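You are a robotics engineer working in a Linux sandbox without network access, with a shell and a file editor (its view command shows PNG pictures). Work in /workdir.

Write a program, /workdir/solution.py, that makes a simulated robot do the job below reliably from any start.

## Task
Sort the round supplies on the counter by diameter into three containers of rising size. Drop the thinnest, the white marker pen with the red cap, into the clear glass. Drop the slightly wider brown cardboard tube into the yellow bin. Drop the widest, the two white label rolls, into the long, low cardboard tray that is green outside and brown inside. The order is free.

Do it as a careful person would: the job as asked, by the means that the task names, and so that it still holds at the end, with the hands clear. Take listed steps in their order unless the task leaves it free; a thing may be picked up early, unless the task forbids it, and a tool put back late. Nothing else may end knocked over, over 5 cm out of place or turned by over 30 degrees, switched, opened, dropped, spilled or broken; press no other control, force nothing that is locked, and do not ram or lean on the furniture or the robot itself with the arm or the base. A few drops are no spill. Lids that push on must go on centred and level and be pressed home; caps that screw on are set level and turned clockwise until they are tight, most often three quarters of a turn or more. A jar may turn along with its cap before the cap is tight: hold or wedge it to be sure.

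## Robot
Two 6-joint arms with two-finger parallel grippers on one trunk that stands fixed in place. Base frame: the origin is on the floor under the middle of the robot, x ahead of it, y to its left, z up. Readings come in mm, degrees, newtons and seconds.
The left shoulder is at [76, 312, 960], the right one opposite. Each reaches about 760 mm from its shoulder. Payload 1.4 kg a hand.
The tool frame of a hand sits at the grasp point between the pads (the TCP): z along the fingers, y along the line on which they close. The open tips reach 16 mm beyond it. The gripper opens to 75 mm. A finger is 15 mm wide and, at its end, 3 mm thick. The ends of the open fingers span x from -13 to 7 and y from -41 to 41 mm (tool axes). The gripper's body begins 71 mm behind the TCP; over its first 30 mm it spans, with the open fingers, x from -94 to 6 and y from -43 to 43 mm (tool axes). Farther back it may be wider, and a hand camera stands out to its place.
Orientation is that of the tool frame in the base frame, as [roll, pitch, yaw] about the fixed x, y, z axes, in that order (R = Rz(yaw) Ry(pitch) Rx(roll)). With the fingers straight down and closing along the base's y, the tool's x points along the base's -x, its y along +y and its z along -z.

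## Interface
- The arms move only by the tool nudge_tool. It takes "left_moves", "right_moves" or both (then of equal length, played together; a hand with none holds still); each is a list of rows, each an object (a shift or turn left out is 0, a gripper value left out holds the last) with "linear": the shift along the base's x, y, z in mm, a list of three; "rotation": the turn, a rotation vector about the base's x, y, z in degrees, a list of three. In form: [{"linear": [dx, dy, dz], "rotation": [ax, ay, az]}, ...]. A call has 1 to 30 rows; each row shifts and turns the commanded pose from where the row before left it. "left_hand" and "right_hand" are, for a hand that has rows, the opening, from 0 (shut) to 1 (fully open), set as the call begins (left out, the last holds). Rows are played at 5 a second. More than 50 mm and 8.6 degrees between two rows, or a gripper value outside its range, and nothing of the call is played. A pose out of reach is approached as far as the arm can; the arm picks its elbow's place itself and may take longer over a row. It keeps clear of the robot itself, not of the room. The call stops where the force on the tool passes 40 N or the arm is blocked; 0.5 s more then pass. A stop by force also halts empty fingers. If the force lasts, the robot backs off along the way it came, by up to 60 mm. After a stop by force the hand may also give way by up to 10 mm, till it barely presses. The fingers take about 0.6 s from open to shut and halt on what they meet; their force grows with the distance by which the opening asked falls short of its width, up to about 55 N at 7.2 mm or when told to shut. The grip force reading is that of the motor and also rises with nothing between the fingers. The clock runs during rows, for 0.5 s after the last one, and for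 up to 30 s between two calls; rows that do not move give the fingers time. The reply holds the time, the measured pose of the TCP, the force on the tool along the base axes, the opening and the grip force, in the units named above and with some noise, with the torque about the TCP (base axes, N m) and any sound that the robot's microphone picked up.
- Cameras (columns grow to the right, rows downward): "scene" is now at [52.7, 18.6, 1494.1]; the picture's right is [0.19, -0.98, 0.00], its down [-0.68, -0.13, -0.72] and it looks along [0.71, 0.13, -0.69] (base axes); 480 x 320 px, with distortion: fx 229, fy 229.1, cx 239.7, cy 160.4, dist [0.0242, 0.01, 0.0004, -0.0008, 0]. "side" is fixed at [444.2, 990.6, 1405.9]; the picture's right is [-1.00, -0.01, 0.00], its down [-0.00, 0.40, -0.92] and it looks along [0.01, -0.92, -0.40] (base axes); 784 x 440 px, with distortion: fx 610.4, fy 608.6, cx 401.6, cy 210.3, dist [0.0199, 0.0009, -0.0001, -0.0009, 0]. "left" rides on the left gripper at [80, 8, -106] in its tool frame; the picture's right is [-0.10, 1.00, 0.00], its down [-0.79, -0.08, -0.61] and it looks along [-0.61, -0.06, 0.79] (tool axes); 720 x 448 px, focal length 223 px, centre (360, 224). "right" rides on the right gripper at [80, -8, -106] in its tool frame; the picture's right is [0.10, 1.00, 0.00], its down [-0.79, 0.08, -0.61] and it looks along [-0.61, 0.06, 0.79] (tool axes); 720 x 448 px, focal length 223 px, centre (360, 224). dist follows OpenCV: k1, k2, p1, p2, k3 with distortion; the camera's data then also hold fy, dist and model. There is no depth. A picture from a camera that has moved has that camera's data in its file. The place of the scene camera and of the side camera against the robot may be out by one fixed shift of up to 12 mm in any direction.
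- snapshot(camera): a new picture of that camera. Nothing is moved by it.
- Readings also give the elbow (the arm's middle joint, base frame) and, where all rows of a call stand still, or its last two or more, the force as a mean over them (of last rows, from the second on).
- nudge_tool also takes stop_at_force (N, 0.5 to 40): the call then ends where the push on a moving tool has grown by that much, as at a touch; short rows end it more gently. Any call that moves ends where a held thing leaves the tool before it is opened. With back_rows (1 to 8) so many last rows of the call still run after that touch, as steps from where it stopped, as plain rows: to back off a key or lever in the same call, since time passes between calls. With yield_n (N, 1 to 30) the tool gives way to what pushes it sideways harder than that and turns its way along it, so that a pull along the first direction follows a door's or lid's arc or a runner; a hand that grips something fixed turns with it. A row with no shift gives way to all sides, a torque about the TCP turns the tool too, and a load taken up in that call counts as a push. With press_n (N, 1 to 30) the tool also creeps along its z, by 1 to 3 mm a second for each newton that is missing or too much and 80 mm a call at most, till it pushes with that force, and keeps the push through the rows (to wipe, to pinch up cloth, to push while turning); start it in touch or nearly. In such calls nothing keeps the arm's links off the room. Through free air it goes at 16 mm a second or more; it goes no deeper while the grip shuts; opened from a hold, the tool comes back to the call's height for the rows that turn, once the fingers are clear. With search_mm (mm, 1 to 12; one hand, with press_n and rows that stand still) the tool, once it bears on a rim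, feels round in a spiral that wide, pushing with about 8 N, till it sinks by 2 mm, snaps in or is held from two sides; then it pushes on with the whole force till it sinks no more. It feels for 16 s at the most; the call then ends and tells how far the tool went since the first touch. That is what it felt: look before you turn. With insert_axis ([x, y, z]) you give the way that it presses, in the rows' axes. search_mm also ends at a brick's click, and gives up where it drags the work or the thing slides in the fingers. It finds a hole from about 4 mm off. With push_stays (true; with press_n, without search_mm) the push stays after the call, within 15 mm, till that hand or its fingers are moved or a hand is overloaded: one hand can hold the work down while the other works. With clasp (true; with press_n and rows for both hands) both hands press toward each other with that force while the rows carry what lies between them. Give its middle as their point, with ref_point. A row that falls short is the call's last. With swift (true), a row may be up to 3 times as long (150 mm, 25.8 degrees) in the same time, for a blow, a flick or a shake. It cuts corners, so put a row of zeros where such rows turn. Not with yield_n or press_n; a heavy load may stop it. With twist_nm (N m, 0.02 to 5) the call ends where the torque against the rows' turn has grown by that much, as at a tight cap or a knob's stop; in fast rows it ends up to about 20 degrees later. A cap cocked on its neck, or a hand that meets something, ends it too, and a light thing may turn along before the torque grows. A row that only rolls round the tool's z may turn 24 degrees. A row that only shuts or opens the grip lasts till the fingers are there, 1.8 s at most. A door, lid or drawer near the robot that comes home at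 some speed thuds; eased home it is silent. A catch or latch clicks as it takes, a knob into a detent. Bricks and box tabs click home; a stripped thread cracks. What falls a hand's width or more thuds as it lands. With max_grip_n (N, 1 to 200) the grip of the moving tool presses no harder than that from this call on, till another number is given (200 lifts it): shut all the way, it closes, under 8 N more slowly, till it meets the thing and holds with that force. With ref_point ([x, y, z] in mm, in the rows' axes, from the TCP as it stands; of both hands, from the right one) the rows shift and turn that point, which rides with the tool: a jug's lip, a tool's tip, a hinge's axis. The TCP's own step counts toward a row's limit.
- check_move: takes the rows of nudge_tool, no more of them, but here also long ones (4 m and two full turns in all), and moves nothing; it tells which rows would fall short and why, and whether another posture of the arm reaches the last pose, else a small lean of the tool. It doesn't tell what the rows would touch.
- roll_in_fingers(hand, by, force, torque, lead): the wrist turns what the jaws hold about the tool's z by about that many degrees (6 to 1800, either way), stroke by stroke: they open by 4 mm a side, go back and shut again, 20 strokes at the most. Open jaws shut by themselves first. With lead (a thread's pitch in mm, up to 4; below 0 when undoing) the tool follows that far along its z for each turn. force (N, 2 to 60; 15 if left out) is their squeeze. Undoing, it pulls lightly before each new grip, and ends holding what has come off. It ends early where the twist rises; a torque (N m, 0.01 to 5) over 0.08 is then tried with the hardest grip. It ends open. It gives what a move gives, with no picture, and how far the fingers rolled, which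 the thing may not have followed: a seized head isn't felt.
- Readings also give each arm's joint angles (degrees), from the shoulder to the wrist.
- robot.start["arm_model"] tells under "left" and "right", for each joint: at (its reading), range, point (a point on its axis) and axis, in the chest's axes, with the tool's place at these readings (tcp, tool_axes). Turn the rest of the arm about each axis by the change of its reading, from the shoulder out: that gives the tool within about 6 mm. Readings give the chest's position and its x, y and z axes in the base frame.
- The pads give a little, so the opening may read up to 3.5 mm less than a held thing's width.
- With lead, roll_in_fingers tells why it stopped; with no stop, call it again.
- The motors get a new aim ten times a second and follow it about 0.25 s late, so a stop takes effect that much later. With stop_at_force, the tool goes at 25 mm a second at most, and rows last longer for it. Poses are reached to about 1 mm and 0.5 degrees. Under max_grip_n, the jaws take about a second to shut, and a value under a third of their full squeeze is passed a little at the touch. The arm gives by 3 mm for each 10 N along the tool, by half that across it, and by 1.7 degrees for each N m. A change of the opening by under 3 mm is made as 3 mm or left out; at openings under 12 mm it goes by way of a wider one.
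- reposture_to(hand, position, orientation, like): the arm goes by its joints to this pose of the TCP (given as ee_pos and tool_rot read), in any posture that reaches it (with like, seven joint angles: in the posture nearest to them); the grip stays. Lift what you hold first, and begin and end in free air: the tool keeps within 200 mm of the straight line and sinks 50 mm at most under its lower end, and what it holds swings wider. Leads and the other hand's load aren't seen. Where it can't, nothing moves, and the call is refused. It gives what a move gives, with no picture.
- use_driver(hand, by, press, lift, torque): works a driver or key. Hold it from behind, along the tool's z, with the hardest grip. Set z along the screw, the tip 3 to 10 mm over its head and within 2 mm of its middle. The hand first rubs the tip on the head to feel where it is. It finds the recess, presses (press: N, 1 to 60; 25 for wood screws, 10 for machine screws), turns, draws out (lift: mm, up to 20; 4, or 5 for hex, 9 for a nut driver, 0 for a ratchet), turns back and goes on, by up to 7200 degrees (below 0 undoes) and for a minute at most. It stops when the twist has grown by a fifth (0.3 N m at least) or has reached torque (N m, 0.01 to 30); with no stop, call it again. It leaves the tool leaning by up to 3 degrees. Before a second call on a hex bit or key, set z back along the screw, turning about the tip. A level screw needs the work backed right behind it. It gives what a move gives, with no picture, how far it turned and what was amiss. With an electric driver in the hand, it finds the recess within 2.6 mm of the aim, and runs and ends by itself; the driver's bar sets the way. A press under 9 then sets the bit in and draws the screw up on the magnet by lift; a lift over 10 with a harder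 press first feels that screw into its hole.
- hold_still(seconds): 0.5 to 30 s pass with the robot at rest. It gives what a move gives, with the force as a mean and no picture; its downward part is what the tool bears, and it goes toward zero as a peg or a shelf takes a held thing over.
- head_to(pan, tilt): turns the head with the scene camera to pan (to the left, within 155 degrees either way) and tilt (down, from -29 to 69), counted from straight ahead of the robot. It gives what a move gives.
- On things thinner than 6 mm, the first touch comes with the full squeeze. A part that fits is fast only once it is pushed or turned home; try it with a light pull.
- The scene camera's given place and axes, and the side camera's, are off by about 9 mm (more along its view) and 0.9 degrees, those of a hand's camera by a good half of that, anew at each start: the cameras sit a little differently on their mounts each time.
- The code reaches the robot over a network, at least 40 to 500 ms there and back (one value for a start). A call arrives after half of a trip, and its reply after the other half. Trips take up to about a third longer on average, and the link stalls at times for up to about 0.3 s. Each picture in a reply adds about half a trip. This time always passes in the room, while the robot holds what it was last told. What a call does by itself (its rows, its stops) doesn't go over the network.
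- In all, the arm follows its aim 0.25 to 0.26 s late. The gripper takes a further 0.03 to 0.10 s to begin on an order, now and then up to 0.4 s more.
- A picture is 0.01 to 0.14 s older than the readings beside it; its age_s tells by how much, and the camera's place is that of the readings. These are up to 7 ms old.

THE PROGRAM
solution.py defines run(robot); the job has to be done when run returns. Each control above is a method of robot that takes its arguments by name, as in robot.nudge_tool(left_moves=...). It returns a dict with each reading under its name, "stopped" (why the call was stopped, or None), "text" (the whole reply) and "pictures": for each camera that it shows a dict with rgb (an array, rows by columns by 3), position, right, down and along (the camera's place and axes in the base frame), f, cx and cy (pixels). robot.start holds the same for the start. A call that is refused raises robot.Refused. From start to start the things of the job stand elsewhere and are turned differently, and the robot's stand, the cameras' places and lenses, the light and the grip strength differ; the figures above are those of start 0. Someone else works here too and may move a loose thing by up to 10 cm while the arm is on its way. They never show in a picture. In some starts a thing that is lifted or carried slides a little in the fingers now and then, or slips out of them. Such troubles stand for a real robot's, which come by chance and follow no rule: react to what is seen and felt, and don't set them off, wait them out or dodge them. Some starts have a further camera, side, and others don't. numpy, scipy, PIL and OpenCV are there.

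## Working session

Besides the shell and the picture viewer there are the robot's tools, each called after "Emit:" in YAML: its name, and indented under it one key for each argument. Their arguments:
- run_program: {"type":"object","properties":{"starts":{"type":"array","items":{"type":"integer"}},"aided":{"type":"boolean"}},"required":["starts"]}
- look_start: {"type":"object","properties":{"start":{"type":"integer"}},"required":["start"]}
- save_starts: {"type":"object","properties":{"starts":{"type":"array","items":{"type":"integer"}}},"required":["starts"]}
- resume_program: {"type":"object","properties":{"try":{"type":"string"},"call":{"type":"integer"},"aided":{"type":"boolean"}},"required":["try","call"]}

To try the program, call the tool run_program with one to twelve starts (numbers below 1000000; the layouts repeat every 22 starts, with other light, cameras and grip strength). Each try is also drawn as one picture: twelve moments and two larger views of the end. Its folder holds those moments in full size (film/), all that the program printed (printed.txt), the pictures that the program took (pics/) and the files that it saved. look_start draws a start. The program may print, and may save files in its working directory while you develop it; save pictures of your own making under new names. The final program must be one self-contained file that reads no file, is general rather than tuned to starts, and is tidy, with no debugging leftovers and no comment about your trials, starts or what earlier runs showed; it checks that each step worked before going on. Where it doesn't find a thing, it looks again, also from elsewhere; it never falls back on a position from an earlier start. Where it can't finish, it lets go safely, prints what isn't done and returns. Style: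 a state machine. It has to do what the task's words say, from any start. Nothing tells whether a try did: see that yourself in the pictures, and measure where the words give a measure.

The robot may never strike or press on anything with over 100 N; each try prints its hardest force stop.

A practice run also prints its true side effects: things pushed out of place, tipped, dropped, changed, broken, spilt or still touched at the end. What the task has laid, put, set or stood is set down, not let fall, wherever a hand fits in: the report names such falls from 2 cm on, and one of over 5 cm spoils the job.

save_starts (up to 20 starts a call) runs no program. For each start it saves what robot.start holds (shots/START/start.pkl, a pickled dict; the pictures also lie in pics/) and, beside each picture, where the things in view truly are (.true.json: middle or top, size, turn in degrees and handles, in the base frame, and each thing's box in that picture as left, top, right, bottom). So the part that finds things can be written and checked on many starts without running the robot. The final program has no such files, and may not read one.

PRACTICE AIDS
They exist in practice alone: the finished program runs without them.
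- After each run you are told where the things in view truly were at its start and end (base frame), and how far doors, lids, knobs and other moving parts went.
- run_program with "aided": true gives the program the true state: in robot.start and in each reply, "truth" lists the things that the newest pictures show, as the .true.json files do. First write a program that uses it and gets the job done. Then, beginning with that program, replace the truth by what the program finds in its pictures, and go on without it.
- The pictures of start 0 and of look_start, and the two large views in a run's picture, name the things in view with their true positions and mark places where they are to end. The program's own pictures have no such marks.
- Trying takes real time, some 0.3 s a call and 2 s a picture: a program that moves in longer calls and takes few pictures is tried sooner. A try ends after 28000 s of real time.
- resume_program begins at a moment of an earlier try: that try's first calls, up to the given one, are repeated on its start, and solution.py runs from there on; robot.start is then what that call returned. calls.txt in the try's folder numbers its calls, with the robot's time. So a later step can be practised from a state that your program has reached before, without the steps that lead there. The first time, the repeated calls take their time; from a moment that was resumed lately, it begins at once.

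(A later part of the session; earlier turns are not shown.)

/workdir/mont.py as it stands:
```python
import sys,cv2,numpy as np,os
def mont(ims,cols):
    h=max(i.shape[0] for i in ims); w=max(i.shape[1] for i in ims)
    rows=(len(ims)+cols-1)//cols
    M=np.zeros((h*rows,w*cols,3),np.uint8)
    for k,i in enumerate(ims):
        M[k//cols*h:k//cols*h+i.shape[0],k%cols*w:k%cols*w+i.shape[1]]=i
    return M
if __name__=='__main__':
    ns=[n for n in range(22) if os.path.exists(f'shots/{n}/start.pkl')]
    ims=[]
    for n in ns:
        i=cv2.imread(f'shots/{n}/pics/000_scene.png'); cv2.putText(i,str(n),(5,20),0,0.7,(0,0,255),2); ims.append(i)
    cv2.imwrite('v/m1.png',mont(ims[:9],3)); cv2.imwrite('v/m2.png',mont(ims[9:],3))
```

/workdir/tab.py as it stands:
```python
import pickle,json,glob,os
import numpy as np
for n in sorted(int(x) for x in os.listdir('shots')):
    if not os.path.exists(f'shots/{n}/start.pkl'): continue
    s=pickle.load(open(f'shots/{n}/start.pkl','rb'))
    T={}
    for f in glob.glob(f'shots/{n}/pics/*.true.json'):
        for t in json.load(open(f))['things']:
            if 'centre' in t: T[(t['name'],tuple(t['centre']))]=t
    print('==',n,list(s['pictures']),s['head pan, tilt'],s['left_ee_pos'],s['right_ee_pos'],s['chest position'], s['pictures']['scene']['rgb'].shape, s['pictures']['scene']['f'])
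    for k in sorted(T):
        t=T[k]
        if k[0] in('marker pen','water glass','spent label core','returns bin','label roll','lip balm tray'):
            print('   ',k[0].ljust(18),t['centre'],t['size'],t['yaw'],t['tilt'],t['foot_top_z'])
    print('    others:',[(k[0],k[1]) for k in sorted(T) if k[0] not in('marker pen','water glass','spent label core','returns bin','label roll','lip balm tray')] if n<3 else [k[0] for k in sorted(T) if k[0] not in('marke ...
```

View /workdir/v/m1.png

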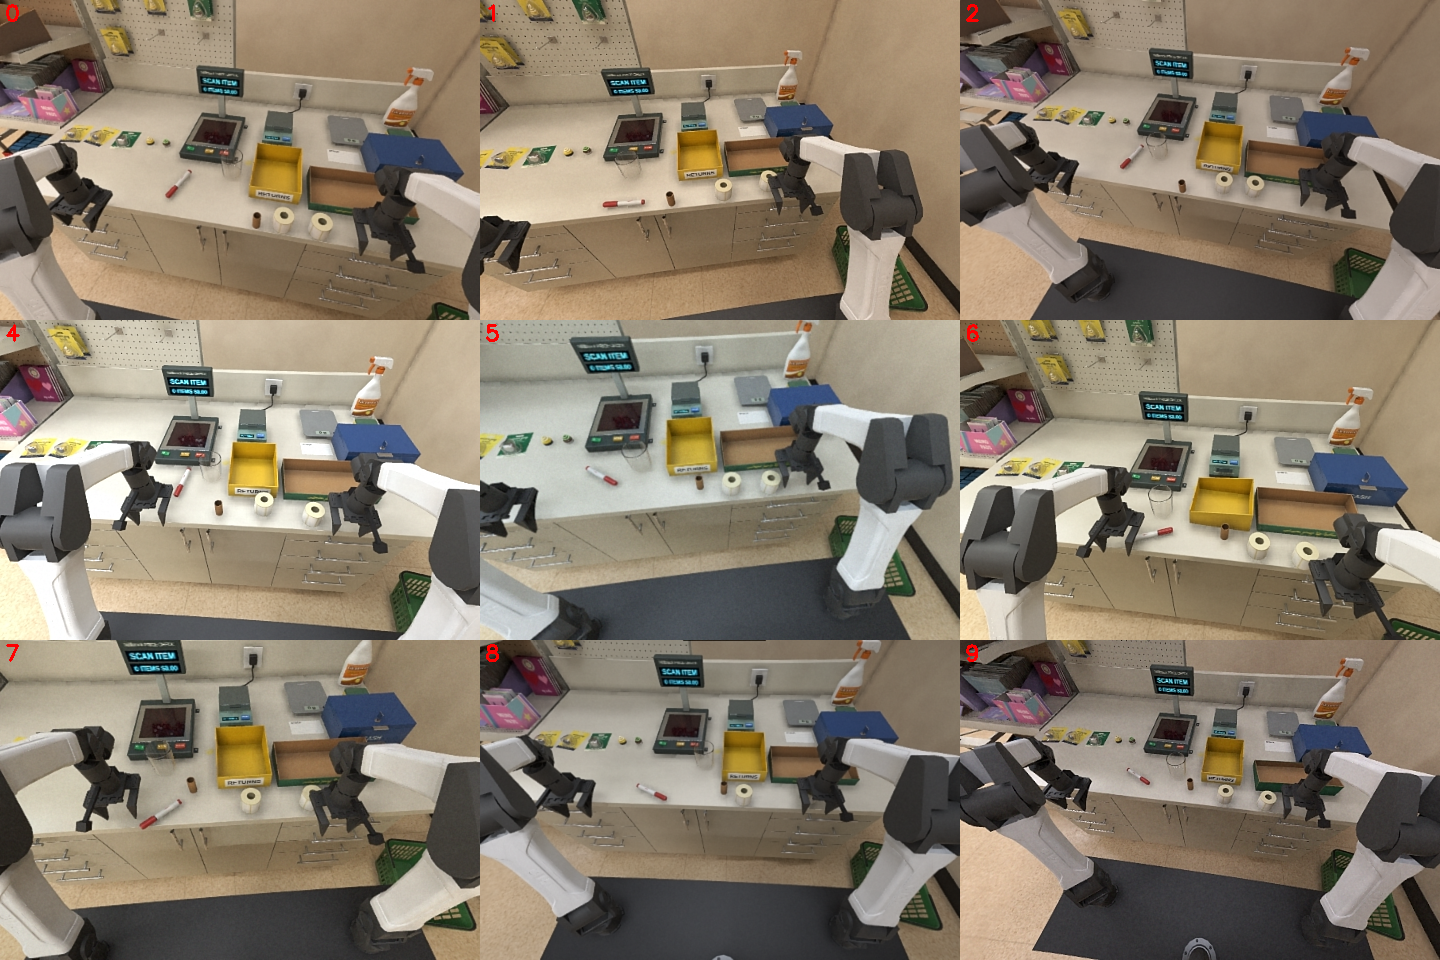

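View /workdir/v/m2.png

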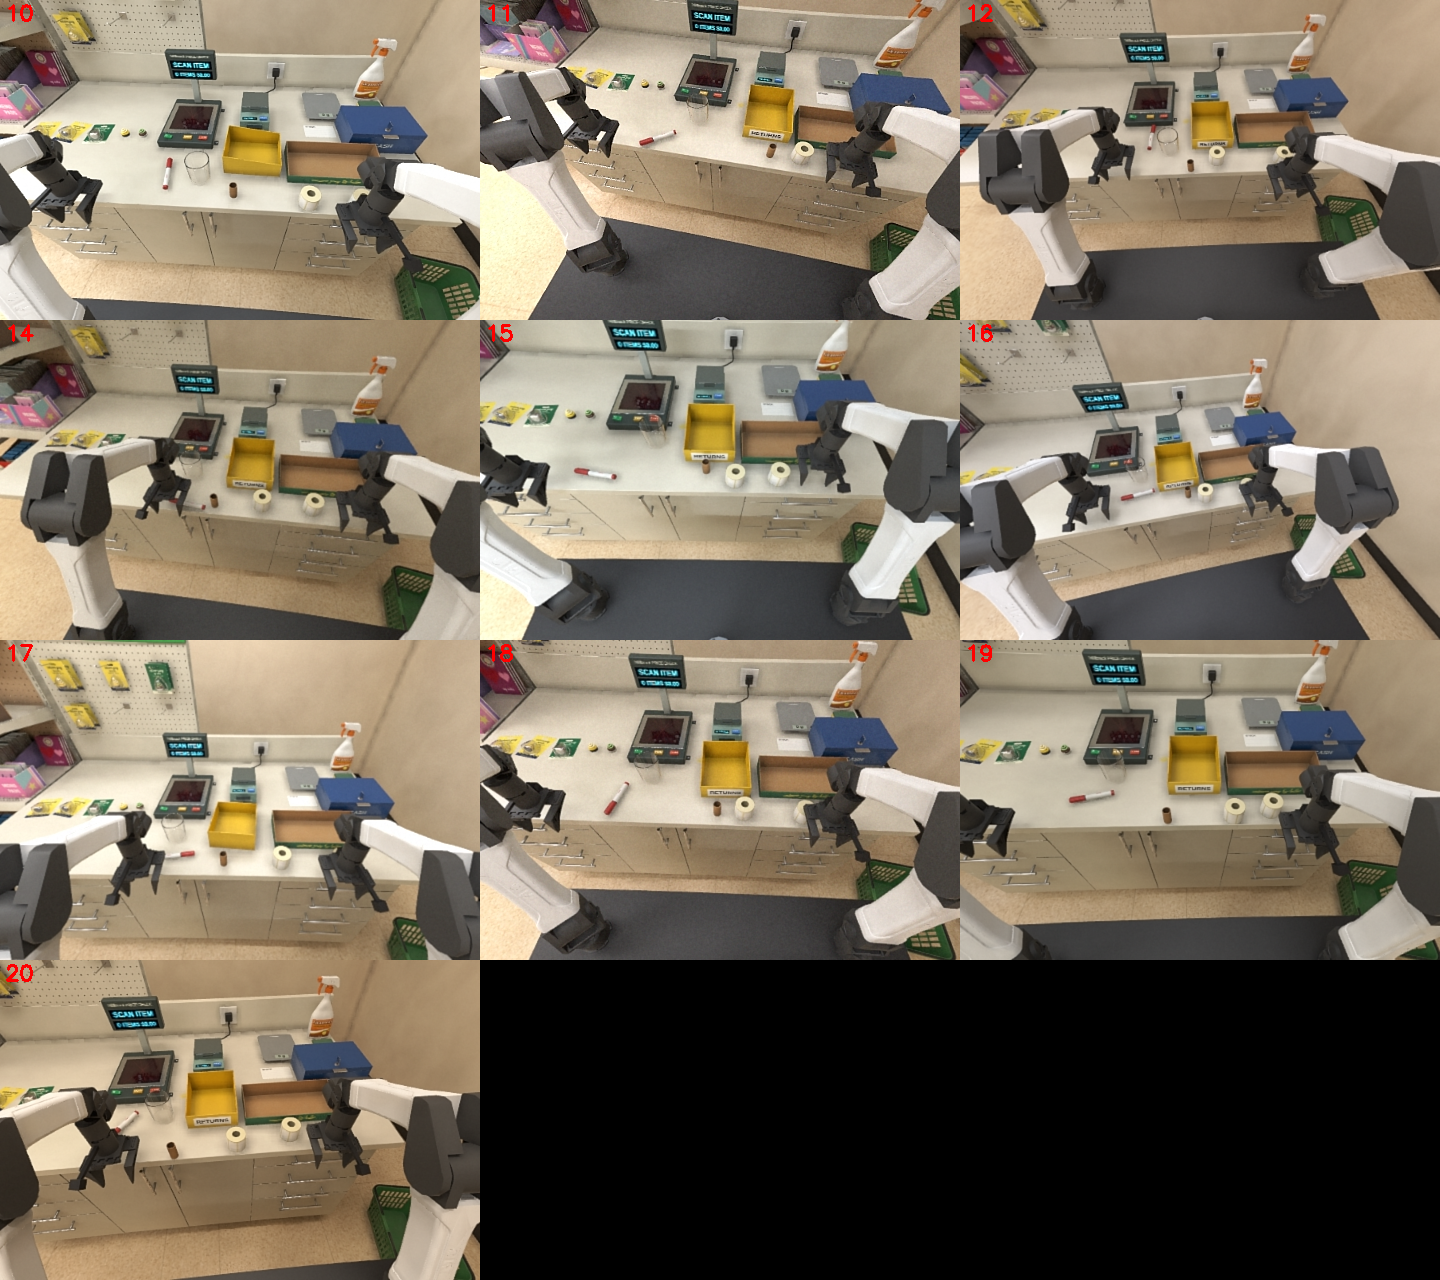

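```bash
cd /workdir; python3 tab.py | grep -A7 -E "^== (22|23|24|26|28|39) " | cut -c1-170; python3 tab.py | grep "^==" | cut -c1-60 | tail -18; python3 - <<'E'
import cv2,numpy as np
from mont import mont
ims=[cv2.imread(f'shots/{n}/pics/000_side.png') for n in (0,1,6,12)]
cv2.imwrite('v/m3.png',mont(ims,2))
ims=[cv2.imread(f'shots/{n}/pics/000_{c}.png') for n,c in ((6,'left'),(14,'left'),(11,'right'),(4,'right'))]
cv2.imwrite('v/m4.png',mont(ims,2))
E
```

```text
== 22 ['scene', 'right', 'left', 'side'] [9.5, 50.2] [327.1, 535.1, 892.8] [397.9, -297.5, 883.9] [-0.2, -0.0, 960.1] (320, 480, 3) 193.0
    label roll         [453.0, -154.0, 887.0] [60.0, 60.0, 54.0] 60.0 0 [860.0, 914.0]
    label roll         [453.0, -44.0, 887.0] [60.0, 60.0, 54.0] -15.0 0 [860.0, 914.0]
    lip balm tray      [605.0, -286.0, 890.0] [320.0, 150.0, 60.0] -89.0 0 [860.0, 920.0]
    marker pen         [548.0, 331.0, 869.0] [135.0, 20.0, 18.0] 165.0 0 [860.0, 878.0]
    returns bin        [640.0, -10.0, 902.0] [170.0, 200.0, 85.0] -90.0 0 [860.0, 945.0]
    spent label core   [437.0, 35.0, 887.0] [25.0, 26.0, 54.0] 108.0 0 [860.0, 914.0]
    water glass        [640.0, 154.0, 906.0] [80.0, 78.0, 92.0] -169.0 0 [860.0, 952.0]
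--
== 23 ['scene', 'right', 'left', 'side'] [-9.8, 39.5] [396.6, 302.6, 885.1] [398.1, -303.3, 884.2] [0.1, -0.1, 960.1] (320, 480, 3) 176.3
    label roll         [508.0, -86.0, 887.0] [60.0, 60.0, 54.0] -54.0 0 [860.0, 914.0]
    label roll         [527.0, -257.0, 887.0] [60.0, 60.0, 54.0] -22.0 0 [860.0, 914.0]
    lip balm tray      [660.0, -280.0, 890.0] [320.0, 150.0, 60.0] -90.0 0 [860.0, 920.0]
    marker pen         [507.0, 261.0, 869.0] [135.0, 20.0, 18.0] 88.0 0 [860.0, 878.0]
    returns bin        [690.0, -10.0, 902.0] [170.0, 200.0, 85.0] -90.0 0 [860.0, 945.0]
    spent label core   [491.0, 99.0, 887.0] [25.0, 26.0, 54.0] 132.0 0 [860.0, 914.0]
    water glass        [652.0, 257.0, 906.0] [80.0, 78.0, 92.0] 25.0 0 [860.0, 952.0]
--
== 24 ['scene', 'right', 'left', 'side'] [10.4, 59.4] [288.0, 570.8, 894.1] [398.0, -303.0, 884.9] [0.1, -0.0, 960.0] (320, 480, 3) 222.1
    label roll         [426.0, 7.0, 887.0] [60.0, 60.0, 54.0] -168.0 0 [860.0, 914.0]
    label roll         [431.0, -102.0, 887.0] [60.0, 60.0, 54.0] 81.0 0 [860.0, 914.0]
    lip balm tray      [560.0, -230.0, 890.0] [320.0, 150.0, 60.0] -90.0 0 [860.0, 920.0]
    marker pen         [499.0, 400.0, 869.0] [135.0, 20.0, 18.0] 165.0 0 [860.0, 878.0]
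    returns bin        [590.0, 40.0, 902.0] [170.0, 200.0, 85.0] -90.0 0 [860.0, 945.0]
    spent label core   [385.0, 153.0, 887.0] [25.0, 26.0, 54.0] -154.0 0 [860.0, 914.0]
    water glass        [538.0, 292.0, 906.0] [80.0, 78.0, 92.0] -127.0 0 [860.0, 952.0]
--
== 26 ['scene', 'right', 'left', 'side'] [-8.1, 45.0] [397.3, 300.8, 892.8] [401.8, -301.0, 889.9] [-0.0, -0.1, 959.9] (320, 480, 3) 206.4
    label roll         [460.0, -205.0, 887.0] [60.0, 60.0, 54.0] -48.0 0 [860.0, 914.0]
    label roll         [490.0, -48.0, 887.0] [60.0, 60.0, 54.0] 11.0 0 [860.0, 914.0]
    lip balm tray      [610.0, -280.0, 890.0] [320.0, 150.0, 60.0] -90.0 0 [860.0, 920.0]
    marker pen         [588.0, 249.0, 869.0] [135.0, 20.0, 18.0] 172.0 0 [860.0, 878.0]
    returns bin        [640.0, -10.0, 902.0] [170.0, 200.0, 85.0] -90.0 0 [860.0, 945.0]
    spent label core   [466.0, 98.0, 887.0] [25.0, 26.0, 54.0] 35.0 0 [860.0, 914.0]
    water glass        [630.0, 146.0, 906.0] [80.0, 78.0, 92.0] 163.0 0 [860.0, 952.0]
--
== 28 ['scene', 'right', 'left', 'side'] [-9.8, 54.5] [398.6, 298.2, 884.8] [305.7, -298.0, 884.2] [-0.0, -0.1, 960.1] (320, 480, 3) 203.2
    label roll         [445.0, -245.0, 887.0] [60.0, 60.0, 54.0] 84.0 0 [860.0, 914.0]
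    label roll         [461.0, -115.0, 887.0] [60.0, 60.0, 54.0] 43.0 0 [860.0, 914.0]
    lip balm tray      [610.0, -280.0, 890.0] [320.0, 150.0, 60.0] -90.0 0 [860.0, 920.0]
    marker pen         [474.0, 215.0, 869.0] [135.0, 20.0, 18.0] -68.0 0 [860.0, 878.0]
    returns bin        [619.0, -1.0, 902.0] [170.0, 200.0, 85.0] 177.0 0 [860.0, 945.0]
    spent label core   [499.0, -15.0, 887.0] [25.0, 26.0, 54.0] -94.0 0 [860.0, 914.0]
    water glass        [580.0, 205.0, 906.0] [80.0, 78.0, 92.0] -175.0 0 [860.0, 952.0]
--
== 39 ['scene', 'right', 'left', 'side'] [3.7, 54.2] [398.1, 300.7, 885.2] [397.6, -300.8, 884.4] [0.1, 0.2, 960.0] (320, 480, 3) 213.4
    label roll         [521.0, -332.0, 887.0] [60.0, 60.0, 54.0] 95.0 0 [860.0, 914.0]
    label roll         [524.0, -134.0, 887.0] [60.0, 60.0, 54.0] 25.0 0 [860.0, 914.0]
    lip balm tray      [660.0, -280.0, 890.0] [320.0, 150.0, 60.0] -90.0 0 [860.0, 920.0]
    marker pen         [539.0, 239.0, 869.0] [135.0, 20.0, 18.0] -80.0 0 [860.0, 878.0]
    returns bin        [680.0, 33.0, 902.0] [170.0, 200.0, 85.0] 86.0 0 [860.0, 945.0]
    spent label core   [516.0, 65.0, 887.0] [25.0, 26.0, 54.0] 51.0 0 [860.0, 914.0]
    water glass        [634.0, 259.0, 906.0] [80.0, 78.0, 92.0] -46.0 0 [860.0, 952.0]
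== 19 ['scene', 'right', 'left', 'side'] [-1.7, 51.8] [330.5
== 20 ['scene', 'right', 'left', 'side'] [-4.2, 47.8] [398.3
== 22 ['scene', 'right', 'left', 'side'] [9.5, 50.2] [327.1,
== 23 ['scene', 'right', 'left', 'side'] [-9.8, 39.5] [396.6
== 24 ['scene', 'right', 'left', 'side'] [10.4, 59.4] [288.0
== 26 ['scene', 'right', 'left', 'side'] [-8.1, 45.0] [397.3
== 27 ['scene', 'right', 'left', 'side'] [-4.3, 47.4] [323.0
== 28 ['scene', 'right', 'left', 'side'] [-9.8, 54.5] [398.6
== 29 ['scene', 'right', 'left', 'side'] [-11.9, 57.0] [393.
== 30 ['scene', 'right', 'left', 'side'] [-4.3, 40.4] [350.2
== 31 ['scene', 'right', 'left', 'side'] [-0.7, 46.1] [322.7
== 32 ['scene', 'right', 'left', 'side'] [-3.2, 57.1] [344.8
== 33 ['scene', 'right', 'left', 'side'] [-0.6, 43.2] [354.7
== 34 ['scene', 'right', 'left', 'side'] [0.8, 56.5] [399.3,
== 36 ['scene', 'right', 'left', 'side'] [5.4, 48.4] [397.2,
== 37 ['scene', 'right', 'left', 'side'] [8.1, 57.5] [309.1,
== 38 ['scene', 'right', 'left', 'side'] [0.1, 49.3] [397.6,
== 39 ['scene', 'right', 'left', 'side'] [3.7, 54.2] [398.1,
```

View /workdir/v/m3.png

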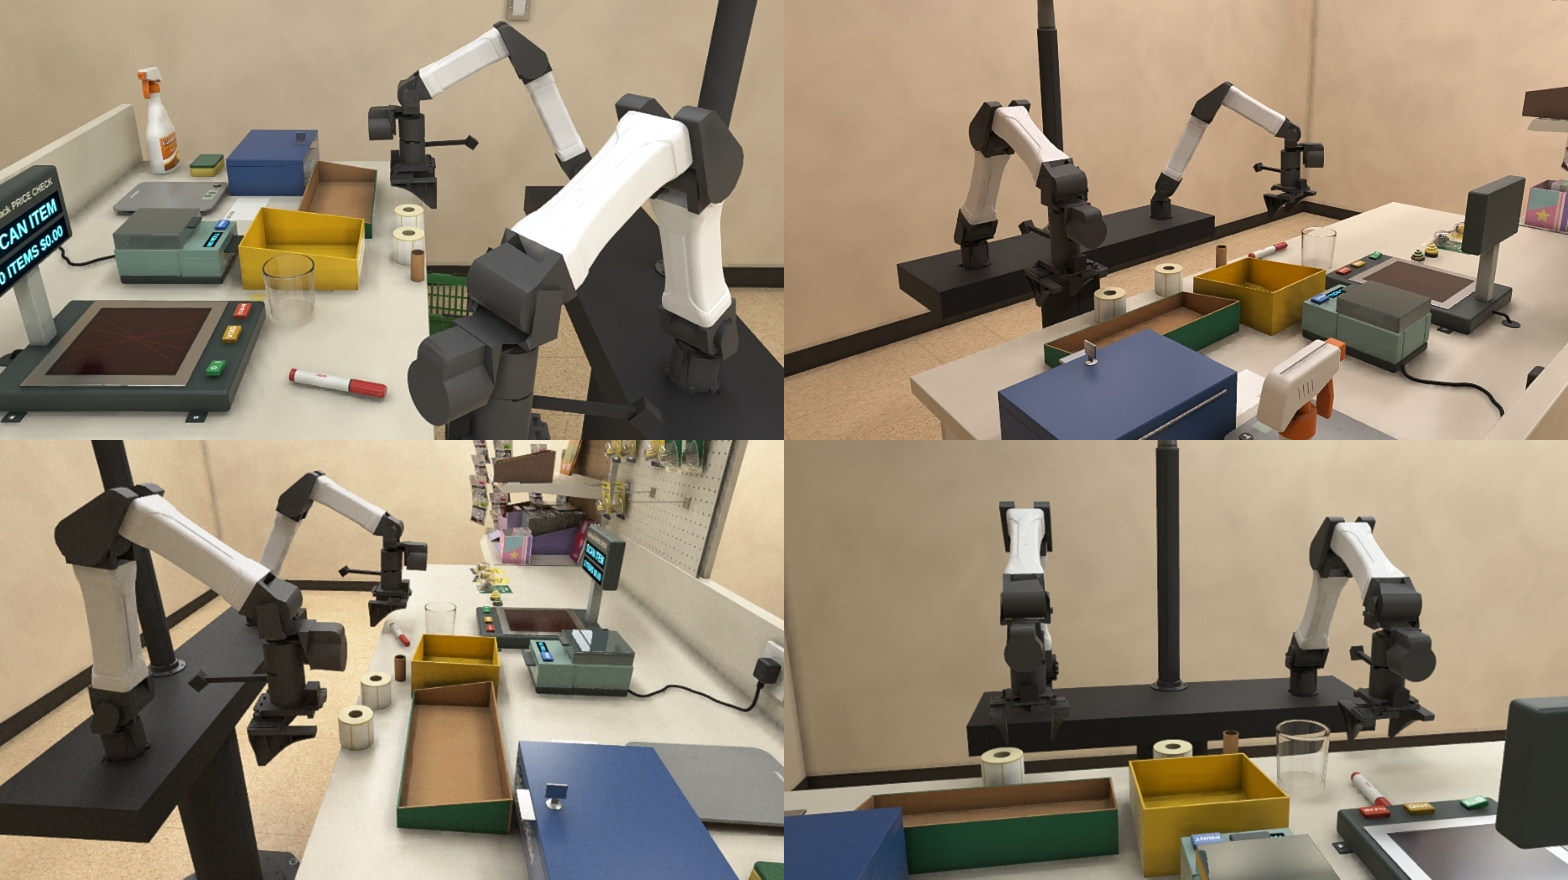

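View /workdir/v/m4.png

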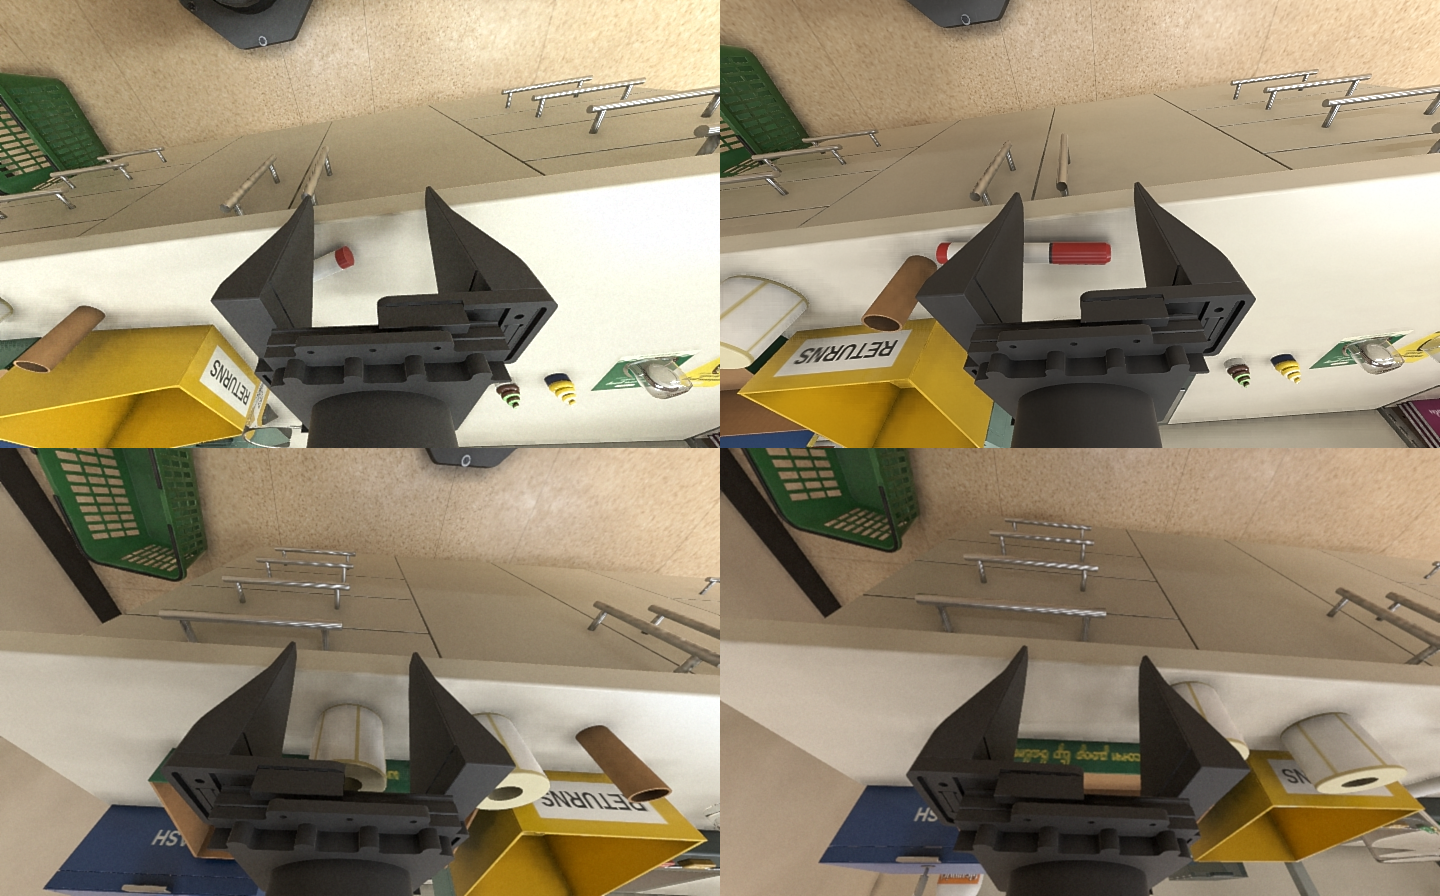

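```bash
mkdir -p /workdir/src; cd /workdir; cat > src/p0_head.py <<'E'
import cv2
import numpy as np
from scipy.spatial.transform import Rotation

UP = np.array([0.0, 0.0, 1.0])


def unit(v):
    v = np.asarray(v, float)
    return v / np.maximum(np.linalg.norm(v, axis=-1, keepdims=True), 1e-9)


def heading(angle):
    """Level unit vector(s) at an angle (radians) from the base's x."""
    angle = np.asarray(angle, float)
    return np.stack([np.cos(angle), np.sin(angle), np.zeros_like(angle)], -1)


def wrap(angle):
    return (angle + np.pi) % (2 * np.pi) - np.pi


def tool_frame(azimuth, tilt):
    """Tool axes with a level closing line and the fingers leaning toward azimuth by tilt (radians)."""
    azimuth, tilt = np.broadcast_arrays(np.asarray(azimuth, float), np.asarray(tilt, float))
    y = heading(azimuth + np.pi / 2)
    z = heading(azimuth) * np.sin(tilt)[..., None] - UP * np.cos(tilt)[..., None]
    return np.stack([np.cross(y, z), y, z], -1)

E
cat > src/p1_arm.py <<'E'

class Arm:
    """Closed-form kinematics of one arm, taken from the robot's own arm model."""

    def __init__(self, model, chest):
        point = np.array(model["point"], float) + chest
        axis = np.array(model["axis"], float)
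        tool = np.array(model["tool_axes"], float).T
        self.base = point[0] * [1, 1, 0]
        outward = unit(np.cross(axis[1], UP))
        wrist = point[6] + axis[6] * ((point[5] - point[6]) @ axis[6])
        self.wrist_in_tool = tool.T @ (wrist - np.array(model["tcp"]) - chest)
        shoulder, elbow, pitch, wrist = (complex((p - self.base) @ outward, p[2])
                                         for p in (point[1], point[3], point[4], wrist))
        roll_axis = complex(axis[5] @ outward, axis[5][2]) * np.sign(axis[5] @ np.cross(tool[:, 2], axis[1]))
        self.shoulder = shoulder
        self.upper, self.fore = abs(elbow - shoulder), abs(pitch - elbow)
        self.last = (wrist - pitch) / (roll_axis / abs(roll_axis))
        slopes = np.angle([elbow - shoulder, pitch - elbow, roll_axis])
        at = np.radians(model["at"])
        self.zero = at[[1, 3, 4]] + np.diff(slopes, prepend=0.0)
        limits = np.radians(model["range"])
        self.pitch_limits = limits[[1, 3, 4]]
        self.side_limit = np.ptp(limits[5]) / 2
        self.roll_limit = np.ptp(limits[6]) / 2

    def solve(self, pos, rot):
        """Slack (degrees to the nearest joint limit, negative if out of reach) and elbow, pitch, wrist points."""
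        wrist = pos + rot @ self.wrist_in_tool
        flat = (wrist - self.base) * [1, 1, 0]
        outward = unit(flat)
        normal = np.cross(UP, outward)
        y, z = rot[..., 1], rot[..., 2]
        side = np.arcsin(np.clip(np.sum(z * normal, -1), -1, 1))
        roll_axis = unit(np.cross(z, normal))
        roll = np.arccos(np.clip(np.sum(y * np.cross(roll_axis, z), -1), -1, 1))
        roll_dir = np.sum(roll_axis * outward, -1) + 1j * roll_axis[..., 2]
        pitch = np.linalg.norm(flat, axis=-1) + 1j * wrist[..., 2] - self.last * roll_dir
        span = pitch - self.shoulder
        dist = np.abs(span)
        lift = np.arccos(np.clip((self.upper ** 2 + dist ** 2 - self.fore ** 2) / (2 * self.upper * dist), -1, 1))
        elbow = self.shoulder + self.upper * np.exp(1j * (np.angle(span) + lift))
        slopes = np.stack([np.angle(elbow - self.shoulder), np.angle(pitch - elbow), np.angle(roll_dir)], -1)
        q = wrap(self.zero - np.diff(slopes, axis=-1, prepend=0.0))
        slack = np.minimum(q - self.pitch_limits[:, 0], self.pitch_limits[:, 1] - q).min(-1)
        slack = np.degrees(np.minimum.reduce([slack, self.side_limit - np.abs(side), self.roll_limit - roll]))
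        slack = np.minimum(slack, self.upper + self.fore - dist)
        joints = [self.base + outward * np.real(c)[..., None] + UP * np.imag(c)[..., None] for c in (elbow, pitch)]
        return slack, joints + [wrist, wrist + roll_axis * 50.0], q

E
cat src/p0_head.py src/p1_arm.py > lib.py
python3 - <<'E'
from lib import *
import pickle
for n in (0,2,6):
    s=pickle.load(open(f'shots/{n}/start.pkl','rb'))
    for h in('left','right'):
        a=Arm(s['arm_model'][h],np.array(s['chest position']))
        R=Rotation.from_euler('xyz',s[h+'_tool_rot'],degrees=True).as_matrix()
        sl,j,q=a.solve(np.array(s[h+'_ee_pos']),R)
        print(h,a.wrist_in_tool.round(1),a.upper,a.fore,a.last,sl,np.round(j,1).tolist(),np.degrees(q).round(1),s[h+'_joint angles'],s[h+'_elbow'])
for z in (870,900,950,1000,1050,1100,1150):
  out=[]
  for t in (-20,0,15,30,45,60,75,90,105):
    r=np.arange(150,850,2.)
    P=np.stack([60+r,-300+0*r,z+0*r],-1)
    sl=a.solve(P,tool_frame(0*r,np.radians(t)))[0]
    ok=r[sl>4]
    out.append(f'{t}:{ok.min():.0f}-{ok.max():.0f}' if len(ok) else f'{t}:-')
  print(z,out)
E
```

```text
left [-4.400e+01  1.000e-01 -1.663e+02] 263.9667652458665 252.19246385163274 (0.045383514171604876-73.97821668422644j) 25.824891813760154 [[174.8, 385.9, 1193.1], [370.9, 532.8, 1133.5], [371.3, 533.2, 1059.5], [411.3, 563.1, 1059.8]] [27.9 89.6 62.2] [-36.9, 27.8, 0.0, 89.6, 62.1, 90.3, -36.5] [175.2, 386.0, 1193.1]
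right [ -44.     0.  -166.3] 264.0352438529099 252.21008987075473 (-0.019721057502629834-73.99416307107278j) 28.17891993655649 [[198.2, -299.6, 1195.9], [440.6, -298.8, 1126.3], [441.1, -298.8, 1052.3], [491.1, -298.7, 1052.6]] [26.6 93.2 59.8] [0.2, 26.6, 0.0, 93.3, 59.7, 90.3, -0.3] [197.8, -298.9, 1196.2]
left [-4.400e+01  1.000e-01 -1.663e+02] 263.987760377933 252.19825368416863 (0.04118473726565633-73.971531435561j) 26.916669046648423 [[157.7, 396.3, 1196.5], [331.5, 567.7, 1133.3], [332.1, 568.3, 1059.3], [367.7, 603.4, 1059.9]] [26.3 91.9 61.1] [-44.6, 26.3, 0.0, 92.0, 61.0, 90.6, -44.4] [157.2, 396.1, 1197.0]
right [-4.400e+01 -1.000e-01 -1.663e+02] 264.0356104288372 252.2548905873498 (0.024688565861904415-74.00494019852432j) 28.25597401848595 [[198.2, -300.8, 1196.1], [440.4, -302.0, 1125.7], [440.8, -302.0, 1051.7], [490.8, -302.3, 1052.0]] [26.6 93.4 59.7] [-0.3, 26.6, 0.0, 93.3, 59.7, 90.3, -0.3] [198.0, -300.8, 1196.0]
left [ -44.     0.  -166.3] 263.9907944965841 252.19660759373434 (0.06717227486378752-74.04390186442784j) 28.33115010300174 [[198.3, 299.5, 1196.1], [440.6, 298.3, 1126.3], [441.4, 298.3, 1052.3], [491.4, 298.1, 1052.7]] [26.6 93.2 59.7] [0.3, 26.6, 0.0, 93.2, 59.7, 90.4, -0.3] [198.0, 299.0, 1195.9]
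right [ -44.    -0.  -166.3] 263.9801128388218 252.2728250383123 (-0.02829300363726282-74.01893819586986j) 34.531994024308204 [[115.9, -299.5, 1221.6], [348.9, -298.4, 1124.8], [349.1, -298.4, 1050.8], [399.1, -298.2, 1051.0]] [  7.8 118.5  53.5] [0.3, 7.9, 0.0, 118.4, 53.5, 89.7, -0.2] [116.1, -300.0, 1221.9]
870 ['-20:150-340', '0:150-462', '15:150-528', '30:150-594', '45:150-658', '60:284-712', '75:344-752', '90:528-770', '105:654-762']
900 ['-20:150-310', '0:150-444', '15:150-516', '30:150-584', '45:150-650', '60:236-708', '75:334-750', '90:490-772', '105:640-768']
950 ['-20:150-214', '0:150-402', '15:150-494', '30:150-564', '45:150-634', '60:166-696', '75:282-744', '90:358-770', '105:604-774']
1000 ['-20:-', '0:150-320', '15:150-458', '30:150-536', '45:150-610', '60:150-678', '75:202-732', '90:320-764', '105:542-774']
1050 ['-20:-', '0:-', '15:154-390', '30:150-502', '45:150-580', '60:150-654', '75:168-714', '90:228-754', '105:340-770']
1100 ['-20:-', '0:-', '15:-', '30:150-452', '45:150-540', '60:150-622', '75:150-690', '90:196-738', '105:236-760']
1150 ['-20:-', '0:-', '15:-', '30:-', '45:150-488', '60:150-580', '75:150-658', '90:168-714', '105:210-746']
```

```bash
cd /workdir; cat > src/x_util.py <<'E'
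import pickle
def _rows(r, hand, pos, rot, step=40, dstep=7):
    p0=np.array(r[hand+'_ee_pos']); R0=Rotation.from_euler('xyz',r[hand+'_tool_rot'],degrees=True).as_matrix()
    d=np.asarray(pos,float)-p0; w=Rotation.from_matrix(rot@R0.T).as_rotvec(degrees=True)
    n=int(max(1,np.ceil(np.linalg.norm(d)/step),np.ceil(np.linalg.norm(w)/dstep)))
    return d,w,n
def go(robot,r,targets,**kw):
    parts={h:_rows(r,h,*t) for h,t in targets.items()}
    n=max(p[2] for p in parts.values())
    args={h+'_moves':[{'linear':(p[0]/n).tolist(),'rotation':(p[1]/n).tolist()}]*n for h,p in parts.items()}
    return robot.nudge_tool(**args,**kw)
E
cat > src/x1.py <<'E'
def run(robot):
    r=robot.start
    rad=np.radians
    r=go(robot,r,{h:(np.array(r[h+'_ee_pos'])+[0,0,100],tool_frame(0,0.1)) for h in('left','right')})
    print(r['text']); print(r.keys(), r['pictures'].keys())
    r=go(robot,r,{'left':([430,300,1080],tool_frame(0,rad(30))),'right':([430,-300,1080],tool_frame(0,rad(30)))})
    print(r['text'])
    s=robot.snapshot(camera='left'); print(s['text'], s.keys())
    r=go(robot,r,{'left':([480,620,1180],tool_frame(0,rad(90)))})
    print(r['text'])
    s=robot.snapshot(camera='side')
    r=go(robot,r,{'left':([450,690,1260],tool_frame(rad(75),rad(113)))})
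    print(r['text'])
    s=robot.snapshot(camera='side')
    r=go(robot,r,{'left':([450,690,1260],tool_frame(rad(75),rad(113)))},left_hand=0.0)
    s=robot.snapshot(camera='side')
    s=robot.snapshot(camera='left')
    r=go(robot,r,{'left':([450,690,1200],tool_frame(rad(60),rad(60)))})
    print(r['text'])
    s=robot.snapshot(camera='side')
    r=go(robot,r,{'left':([450,690,1200],tool_frame(rad(60),rad(60)))},left_hand=1.0)
    s=robot.snapshot(camera='side')
    print(robot.check_move(left_moves=[{'linear':[600,0,0]}]))
    print(robot.head_to(pan=0,tilt=50)['text'])
E
cat src/p0_head.py src/p1_arm.py src/x_util.py src/x1.py > solution.py
```

```text
(no output)
```

Emit:
run_program:
  starts: [0]
  aided: true

```text
start 0: the program ran to its end; ended at 17 s after 16 calls; force stops 0; side effects: none; picture: runs/003_start0/film.png
truly, at the start (base frame, mm): marker pen middle [548.0, 331.0, 869.0], turned 165.0 degrees; water glass middle [640.0, 154.0, 906.0], turned -169.0 degrees; spent label core middle [437.0, 35.0, 887.0], turned 108.0 degrees; returns bin middle [640.0, -10.0, 902.0], turned -90.0 degrees; label roll middle [453.0, -154.0, 887.0], turned 60.0 degrees; lip balm tray top [605.0, -286.0, 862.0], turned -89.0 degrees; label roll middle [453.0, -44.0, 887.0], turned -15.0 degrees; lip balm tray middle [605.0, -286.0, 890.0], turned -89.0 degrees; cash box key middle [722.0, -480.0, 946.0], turned to 0.0 degrees (shut 0.0, open 90.0); top supply chest drawer middle [744.0, -370.0, 744.0], slid to 0.0 (shut 0.0, open 615.0); stock card middle [820.0, -280.0, 860.0], turned -90.0 degrees; mint lip balm middle [750.0, 655.0, 877.0], turned -85.0 degrees; lemon swirl lid middle [750.0, 540.0, 883.0], turned -90.0 degrees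; cash box middle [790.0, -480.0, 897.0], turned -90.0 degrees; cash box lid middle [787.0, -480.0, 950.0], turned to -0.0 degrees (shut 0.0, open 105.0); mint swirl lid middle [750.0, 465.0, 883.0], turned -90.0 degrees
truly, at the end (base frame, mm): marker pen middle [548.0, 331.0, 869.0], turned 165.0 degrees; water glass middle [640.0, 154.0, 906.0], turned -169.0 degrees; spent label core middle [437.0, 35.0, 887.0], turned 108.0 degrees; returns bin middle [640.0, -10.0, 902.0], turned -90.0 degrees; label roll middle [453.0, -154.0, 887.0], turned 60.0 degrees; lip balm tray top [605.0, -286.0, 862.0], turned -89.0 degrees; label roll middle [453.0, -44.0, 887.0], turned -15.0 degrees; lip balm tray middle [605.0, -286.0, 890.0], turned -89.0 degrees; cash box key middle [722.0, -480.0, 946.0], turned to 0.0 degrees (shut 0.0, open 90.0); cash box lid middle [787.0, -480.0, 950.0], turned to -0.0 degrees (shut 0.0, open 105.0); mint lip balm middle [750.0, 655.0, 877.0], turned -85.0 degrees; stock card middle [820.0, -280.0, 860.0], turned -90.0 degrees; cash box middle [790.0, -480.0, 897.0], turned -90.0 degrees; lemon lip balm middle [755.0, 770.0, 877.0], turned -102.0 degrees
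truly, parts that move: cash box key turns from 0 (shut) to 90 (open) degrees: 0 at the start, 0 to 0 on the way, 0 at the end; top supply chest drawer slides from 0 (shut) to 615 (open) mm: 0 at the start, 0 to 0 on the way, 0 at the end; cash box lid turns from 0 (shut) to 105 (open) degrees: -0 at the start, -0 to -0 on the way, -0 at the end; price checker switch turns from -12 (shut) to 12 (open) degrees: 12 at the start, 12 to 12 on the way, 12 at the end; void key slides from 0 (shut) to 3 (open) mm: -0 at the start, -0 to -0 on the way, -0 at the end; clear key slides from 0 (shut) to 3 (open) mm: -0 at the start, -0 to -0 on the way, -0 at the end
centre': [437.0, 35.0, 887.0], 'size': [25.0, 26.0, 54.0], 'yaw': 108.0, 'tilt': 0, 'foot_top_z': [860.0, 914.0]}, {'name': 'returns bin', 'centre': [640.0, -10.0, 902.0], 'size': [170.0, 200.0, 85.0], 'yaw': -90.0, 'tilt': 0, 'foot_top_z': [860.0, 945.0]}, {'name': 'label roll', 'centre': [453.0, -154.0, 887.0], 'size': [60.0, 60.0, 54.0], 'yaw': 60.0, 'tilt': 0, 'foot_top_z': [860.0, 914.0]}, {'name': 'lip balm tray', 'top': [605.0, -286.0, 862.0], 'size': [310.0, 140.0], 'yaw': -89.0}, {'name': 'label roll', 'centre': [453.0, -44.0, 887.0], 'size': [60.0, 60.0, 54.0], 'yaw': -15.0, 'tilt': 0, 'foot_top_z': [860.0, 914.0]}, {'name': 'lip balm tray', 'centre': [605.0, -286.0, 890.0], 'size': [320.0, 150.0, 60.0], 'yaw': -89.0, 'tilt': 0, 'foot_top_z': [860.0, 920.0]}, {'name': 'cash box key', 'centre': [722.0, -480.0, 946.0], 'handles': [[724.0, -480.0, 973.0]], 'moves': 'turns', 'axis': [0.0, 0.0, 1.0], 'pivot': [724.0, -480.0, 954.0], 'now': 0.0, 'shut_open': [0.0, 90.0]}, {'name': 'cash box lid', 'centre': [787.0, -480.0, 950.0], 'handles': [[690.0, -480.0, 949.0]], 'moves': 'turns', 'axis': [0.0, 1.0, 0.0], 'pivot':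 [881.0, -480.0, 935.0], 'now': -0.0, 'shut_open': [0.0, 105.0]}, {'name': 'mint lip balm', 'centre': [750.0, 655.0, 877.0], 'size': [90.0, 125.0, 33.0], 'yaw': -85.0, 'tilt': 0, 'foot_top_z': [860.0, 893.0]}, {'name': 'stock card', 'centre': [820.0, -280.0, 860.0], 'size': [127.0, 76.0, 0.0], 'yaw': -90.0, 'tilt': 0, 'foot_top_z': [860.0, 860.0]}, {'name': 'cash box', 'centre': [790.0, -480.0, 897.0], 'size': [250.0, 180.0, 75.0], 'yaw': -90.0, 'tilt': 0, 'foot_top_z': [860.0, 935.0]}, {'name': 'lemon lip balm', 'centre': [755.0, 770.0, 877.0], 'size': [90.0, 125.0, 33.0], 'yaw': -102.0, 'tilt': 0, 'foot_top_z': [860.0, 893.0]}], 'pictures': {}}
time: 16.8
left_ee_pos: [449.9, 692.1, 1199.9]
left_tool_rot: [177.3, 64.6, -120.7]
left_wrist_force: [-0.7, -0.9, -1.3]
left_torque: [0.02, 0.02, 0.05]
left_finger_gap: 75.0
left_grip_force: 0.0
left_joint angles: [-39.9, 39.0, 0.0, 19.5, 58.6, 110.2, 8.7]
left_elbow: [203.1, 419.0, 1165.0]
right_ee_pos: [432.2, -298.9, 1082.5]
right_tool_rot: [179.7, 30.0, 179.8]
right_wrist_force: [-0.3, 0.8, -2.8]
right_torque: [0.01, 0.01, -0.03]
right_finger_gap: 75.0
right_grip_force: 0.0
right_joint angles: [0.0, 7.6, 0.0, 75.0, 67.4, 89.8, 0.2]
right_elbow: [115.0, -300.0, 1221.8]
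chest position: [0.0, -0.1, 959.8]
chest axes: [[1.0, 0.0, 0.0], [0.0, 1.0, 0.0], [0.0, 0.0, 1.0]]
head pan, tilt: [0.1, 49.9]
```

```bash
cd /workdir; ls runs/003_start0 runs/003_start0/pics | head -70; cat runs/003_start0/calls.txt | cut -c1-200; grep -v "truth" runs/003_start0/printed.txt | grep -E "time|left_ee|left_tool|dict_keys|left_wrist|right_wrist|\[[a-z]|[a-z]{4} [a-z]{3} [a-z]{3}" | cut -c1-600; grep -o "{'stopped.*" runs/003_start0/printed.txt | cut -c1-900
```

```text
runs/003_start0:
calls.txt
film
film.png
pics
printed.txt
solution.py

runs/003_start0/pics:
000_left.json
000_left.png
000_right.json
000_right.png
000_scene.json
000_scene.png
000_side.json
000_side.png
003_left.json
003_left.png
006_side.json
006_side.png
008_side.json
008_side.png
011_side.json
011_side.png
012_left.json
012_left.png
014_side.json
014_side.png
016_side.json
016_side.png
1 1.3 s nudge_tool
2 3.3 s nudge_tool
3 3.5 s snapshot
4 6.0 s nudge_tool
5 6.2 s snapshot
6 9.5 s nudge_tool
7 9.7 s snapshot
8 11.2 s nudge_tool
9 11.3 s snapshot
10 11.6 s snapshot
11 13.9 s nudge_tool
12 14.1 s snapshot
13 15.1 s nudge_tool
14 15.3 s snapshot
15 15.6 s check_move
16 16.8 s head_to
time: 1.3
left_ee_pos: [326.3, 534.2, 987.0]
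left_tool_rot: [-179.7, 4.6, -179.7]
left_wrist_force: [-2.4, -2.2, -4.2]
right_wrist_force: [-2.6, 0.4, -3.2]
left joints allow a turn about the tool's z of: [80.0, -160.0]
right joints allow a turn about the tool's z of: [120.0, -120.0]
time: 3.3
left_ee_pos: [426.7, 296.7, 1086.1]
left_tool_rot: [179.7, 30.5, 179.3]
left_wrist_force: [-4.8, 0.8, -5.5]
right_wrist_force: [-4.7, 0.5, -4.8]
left joints allow a turn about the tool's z of: [120.0, -120.0]
right joints allow a turn about the tool's z of: [120.0, -120.0]
time: 6.0
left_ee_pos: [483.1, 622.7, 1176.7]
left_tool_rot: [-111.3, 89.2, -110.7]
left_wrist_force: [-4.7, -7.2, -3.5]
right_wrist_force: [-1.4, 0.9, -1.9]
left joints allow a turn about the tool's z of: [110.0, -110.0]
time: 9.5
left_ee_pos: [450.3, 689.4, 1261.8]
left_tool_rot: [1.4, 66.2, 75.8]
left_wrist_force: [-8.2, -3.8, -2.9]
right_wrist_force: [-0.7, 0.8, -3.9]
left joints allow a turn about the tool's z of: [90.0, -130.0]
time: 13.9
left_ee_pos: [449.1, 690.9, 1207.1]
left_tool_rot: [177.4, 65.6, -120.6]
left_wrist_force: [-2.0, -0.4, -1.4]
right_wrist_force: [-1.0, 0.5, -3.0]
left joints allow a turn about the tool's z of: [10.0, -10.0]
time: 16.8
left_ee_pos: [449.9, 692.1, 1199.9]
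left_tool_rot: [177.3, 64.6, -120.7]
left_wrist_force: [-0.7, -0.9, -1.3]
right_wrist_force: [-0.3, 0.8, -2.8]
{'stopped': None, 'text': 'left hand would fall short: row 1 (row 1: the arm is stretched; short by 598.0 mm and 0.0 degrees; no clear posture reaches the last pose from here)', 'left hand would fall short': 'row 1 (row 1: the arm is stretched; short by 598.0 mm and 0.0 degrees; no clear posture reaches the last pose from here)', 'truth': [{'name': 'marker pen', 'centre': [548.0, 331.0, 869.0], 'size': [135.0, 20.0, 18.0], 'yaw': 165.0, 'tilt': 0, 'foot_top_z': [860.0, 878.0]}, {'name': 'water glass', 'centre': [640.0, 154.0, 906.0], 'size': [80.0, 78.0, 92.0], 'yaw': -169.0, 'tilt': 0, 'foot_top_z': [860.0, 952.0]}, {'name': 'spent label core', 'centre': [437.0, 35.0, 887.0], 'size': [25.0, 26.0, 54.0], 'yaw': 108.0, 'tilt': 0, 'foot_top_z': [860.0, 914.0]}, {'name': 'returns bin', 'centre': [640.0, -10.0, 902.0], 'size': [170.0, 200.0, 85.0], 'yaw': -90.0, 'tilt': 0, 'foot_top_z': [860
```

```bash
cd /workdir; python3 - <<'E'
import cv2
from mont import mont
d='runs/003_start0/pics/'
cv2.imwrite('v/a.png',mont([cv2.imread(d+f) for f in ('006_side.png','008_side.png','011_side.png','016_side.png','003_left.png','012_left.png')],2))
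E
```

```text
(no output)
```

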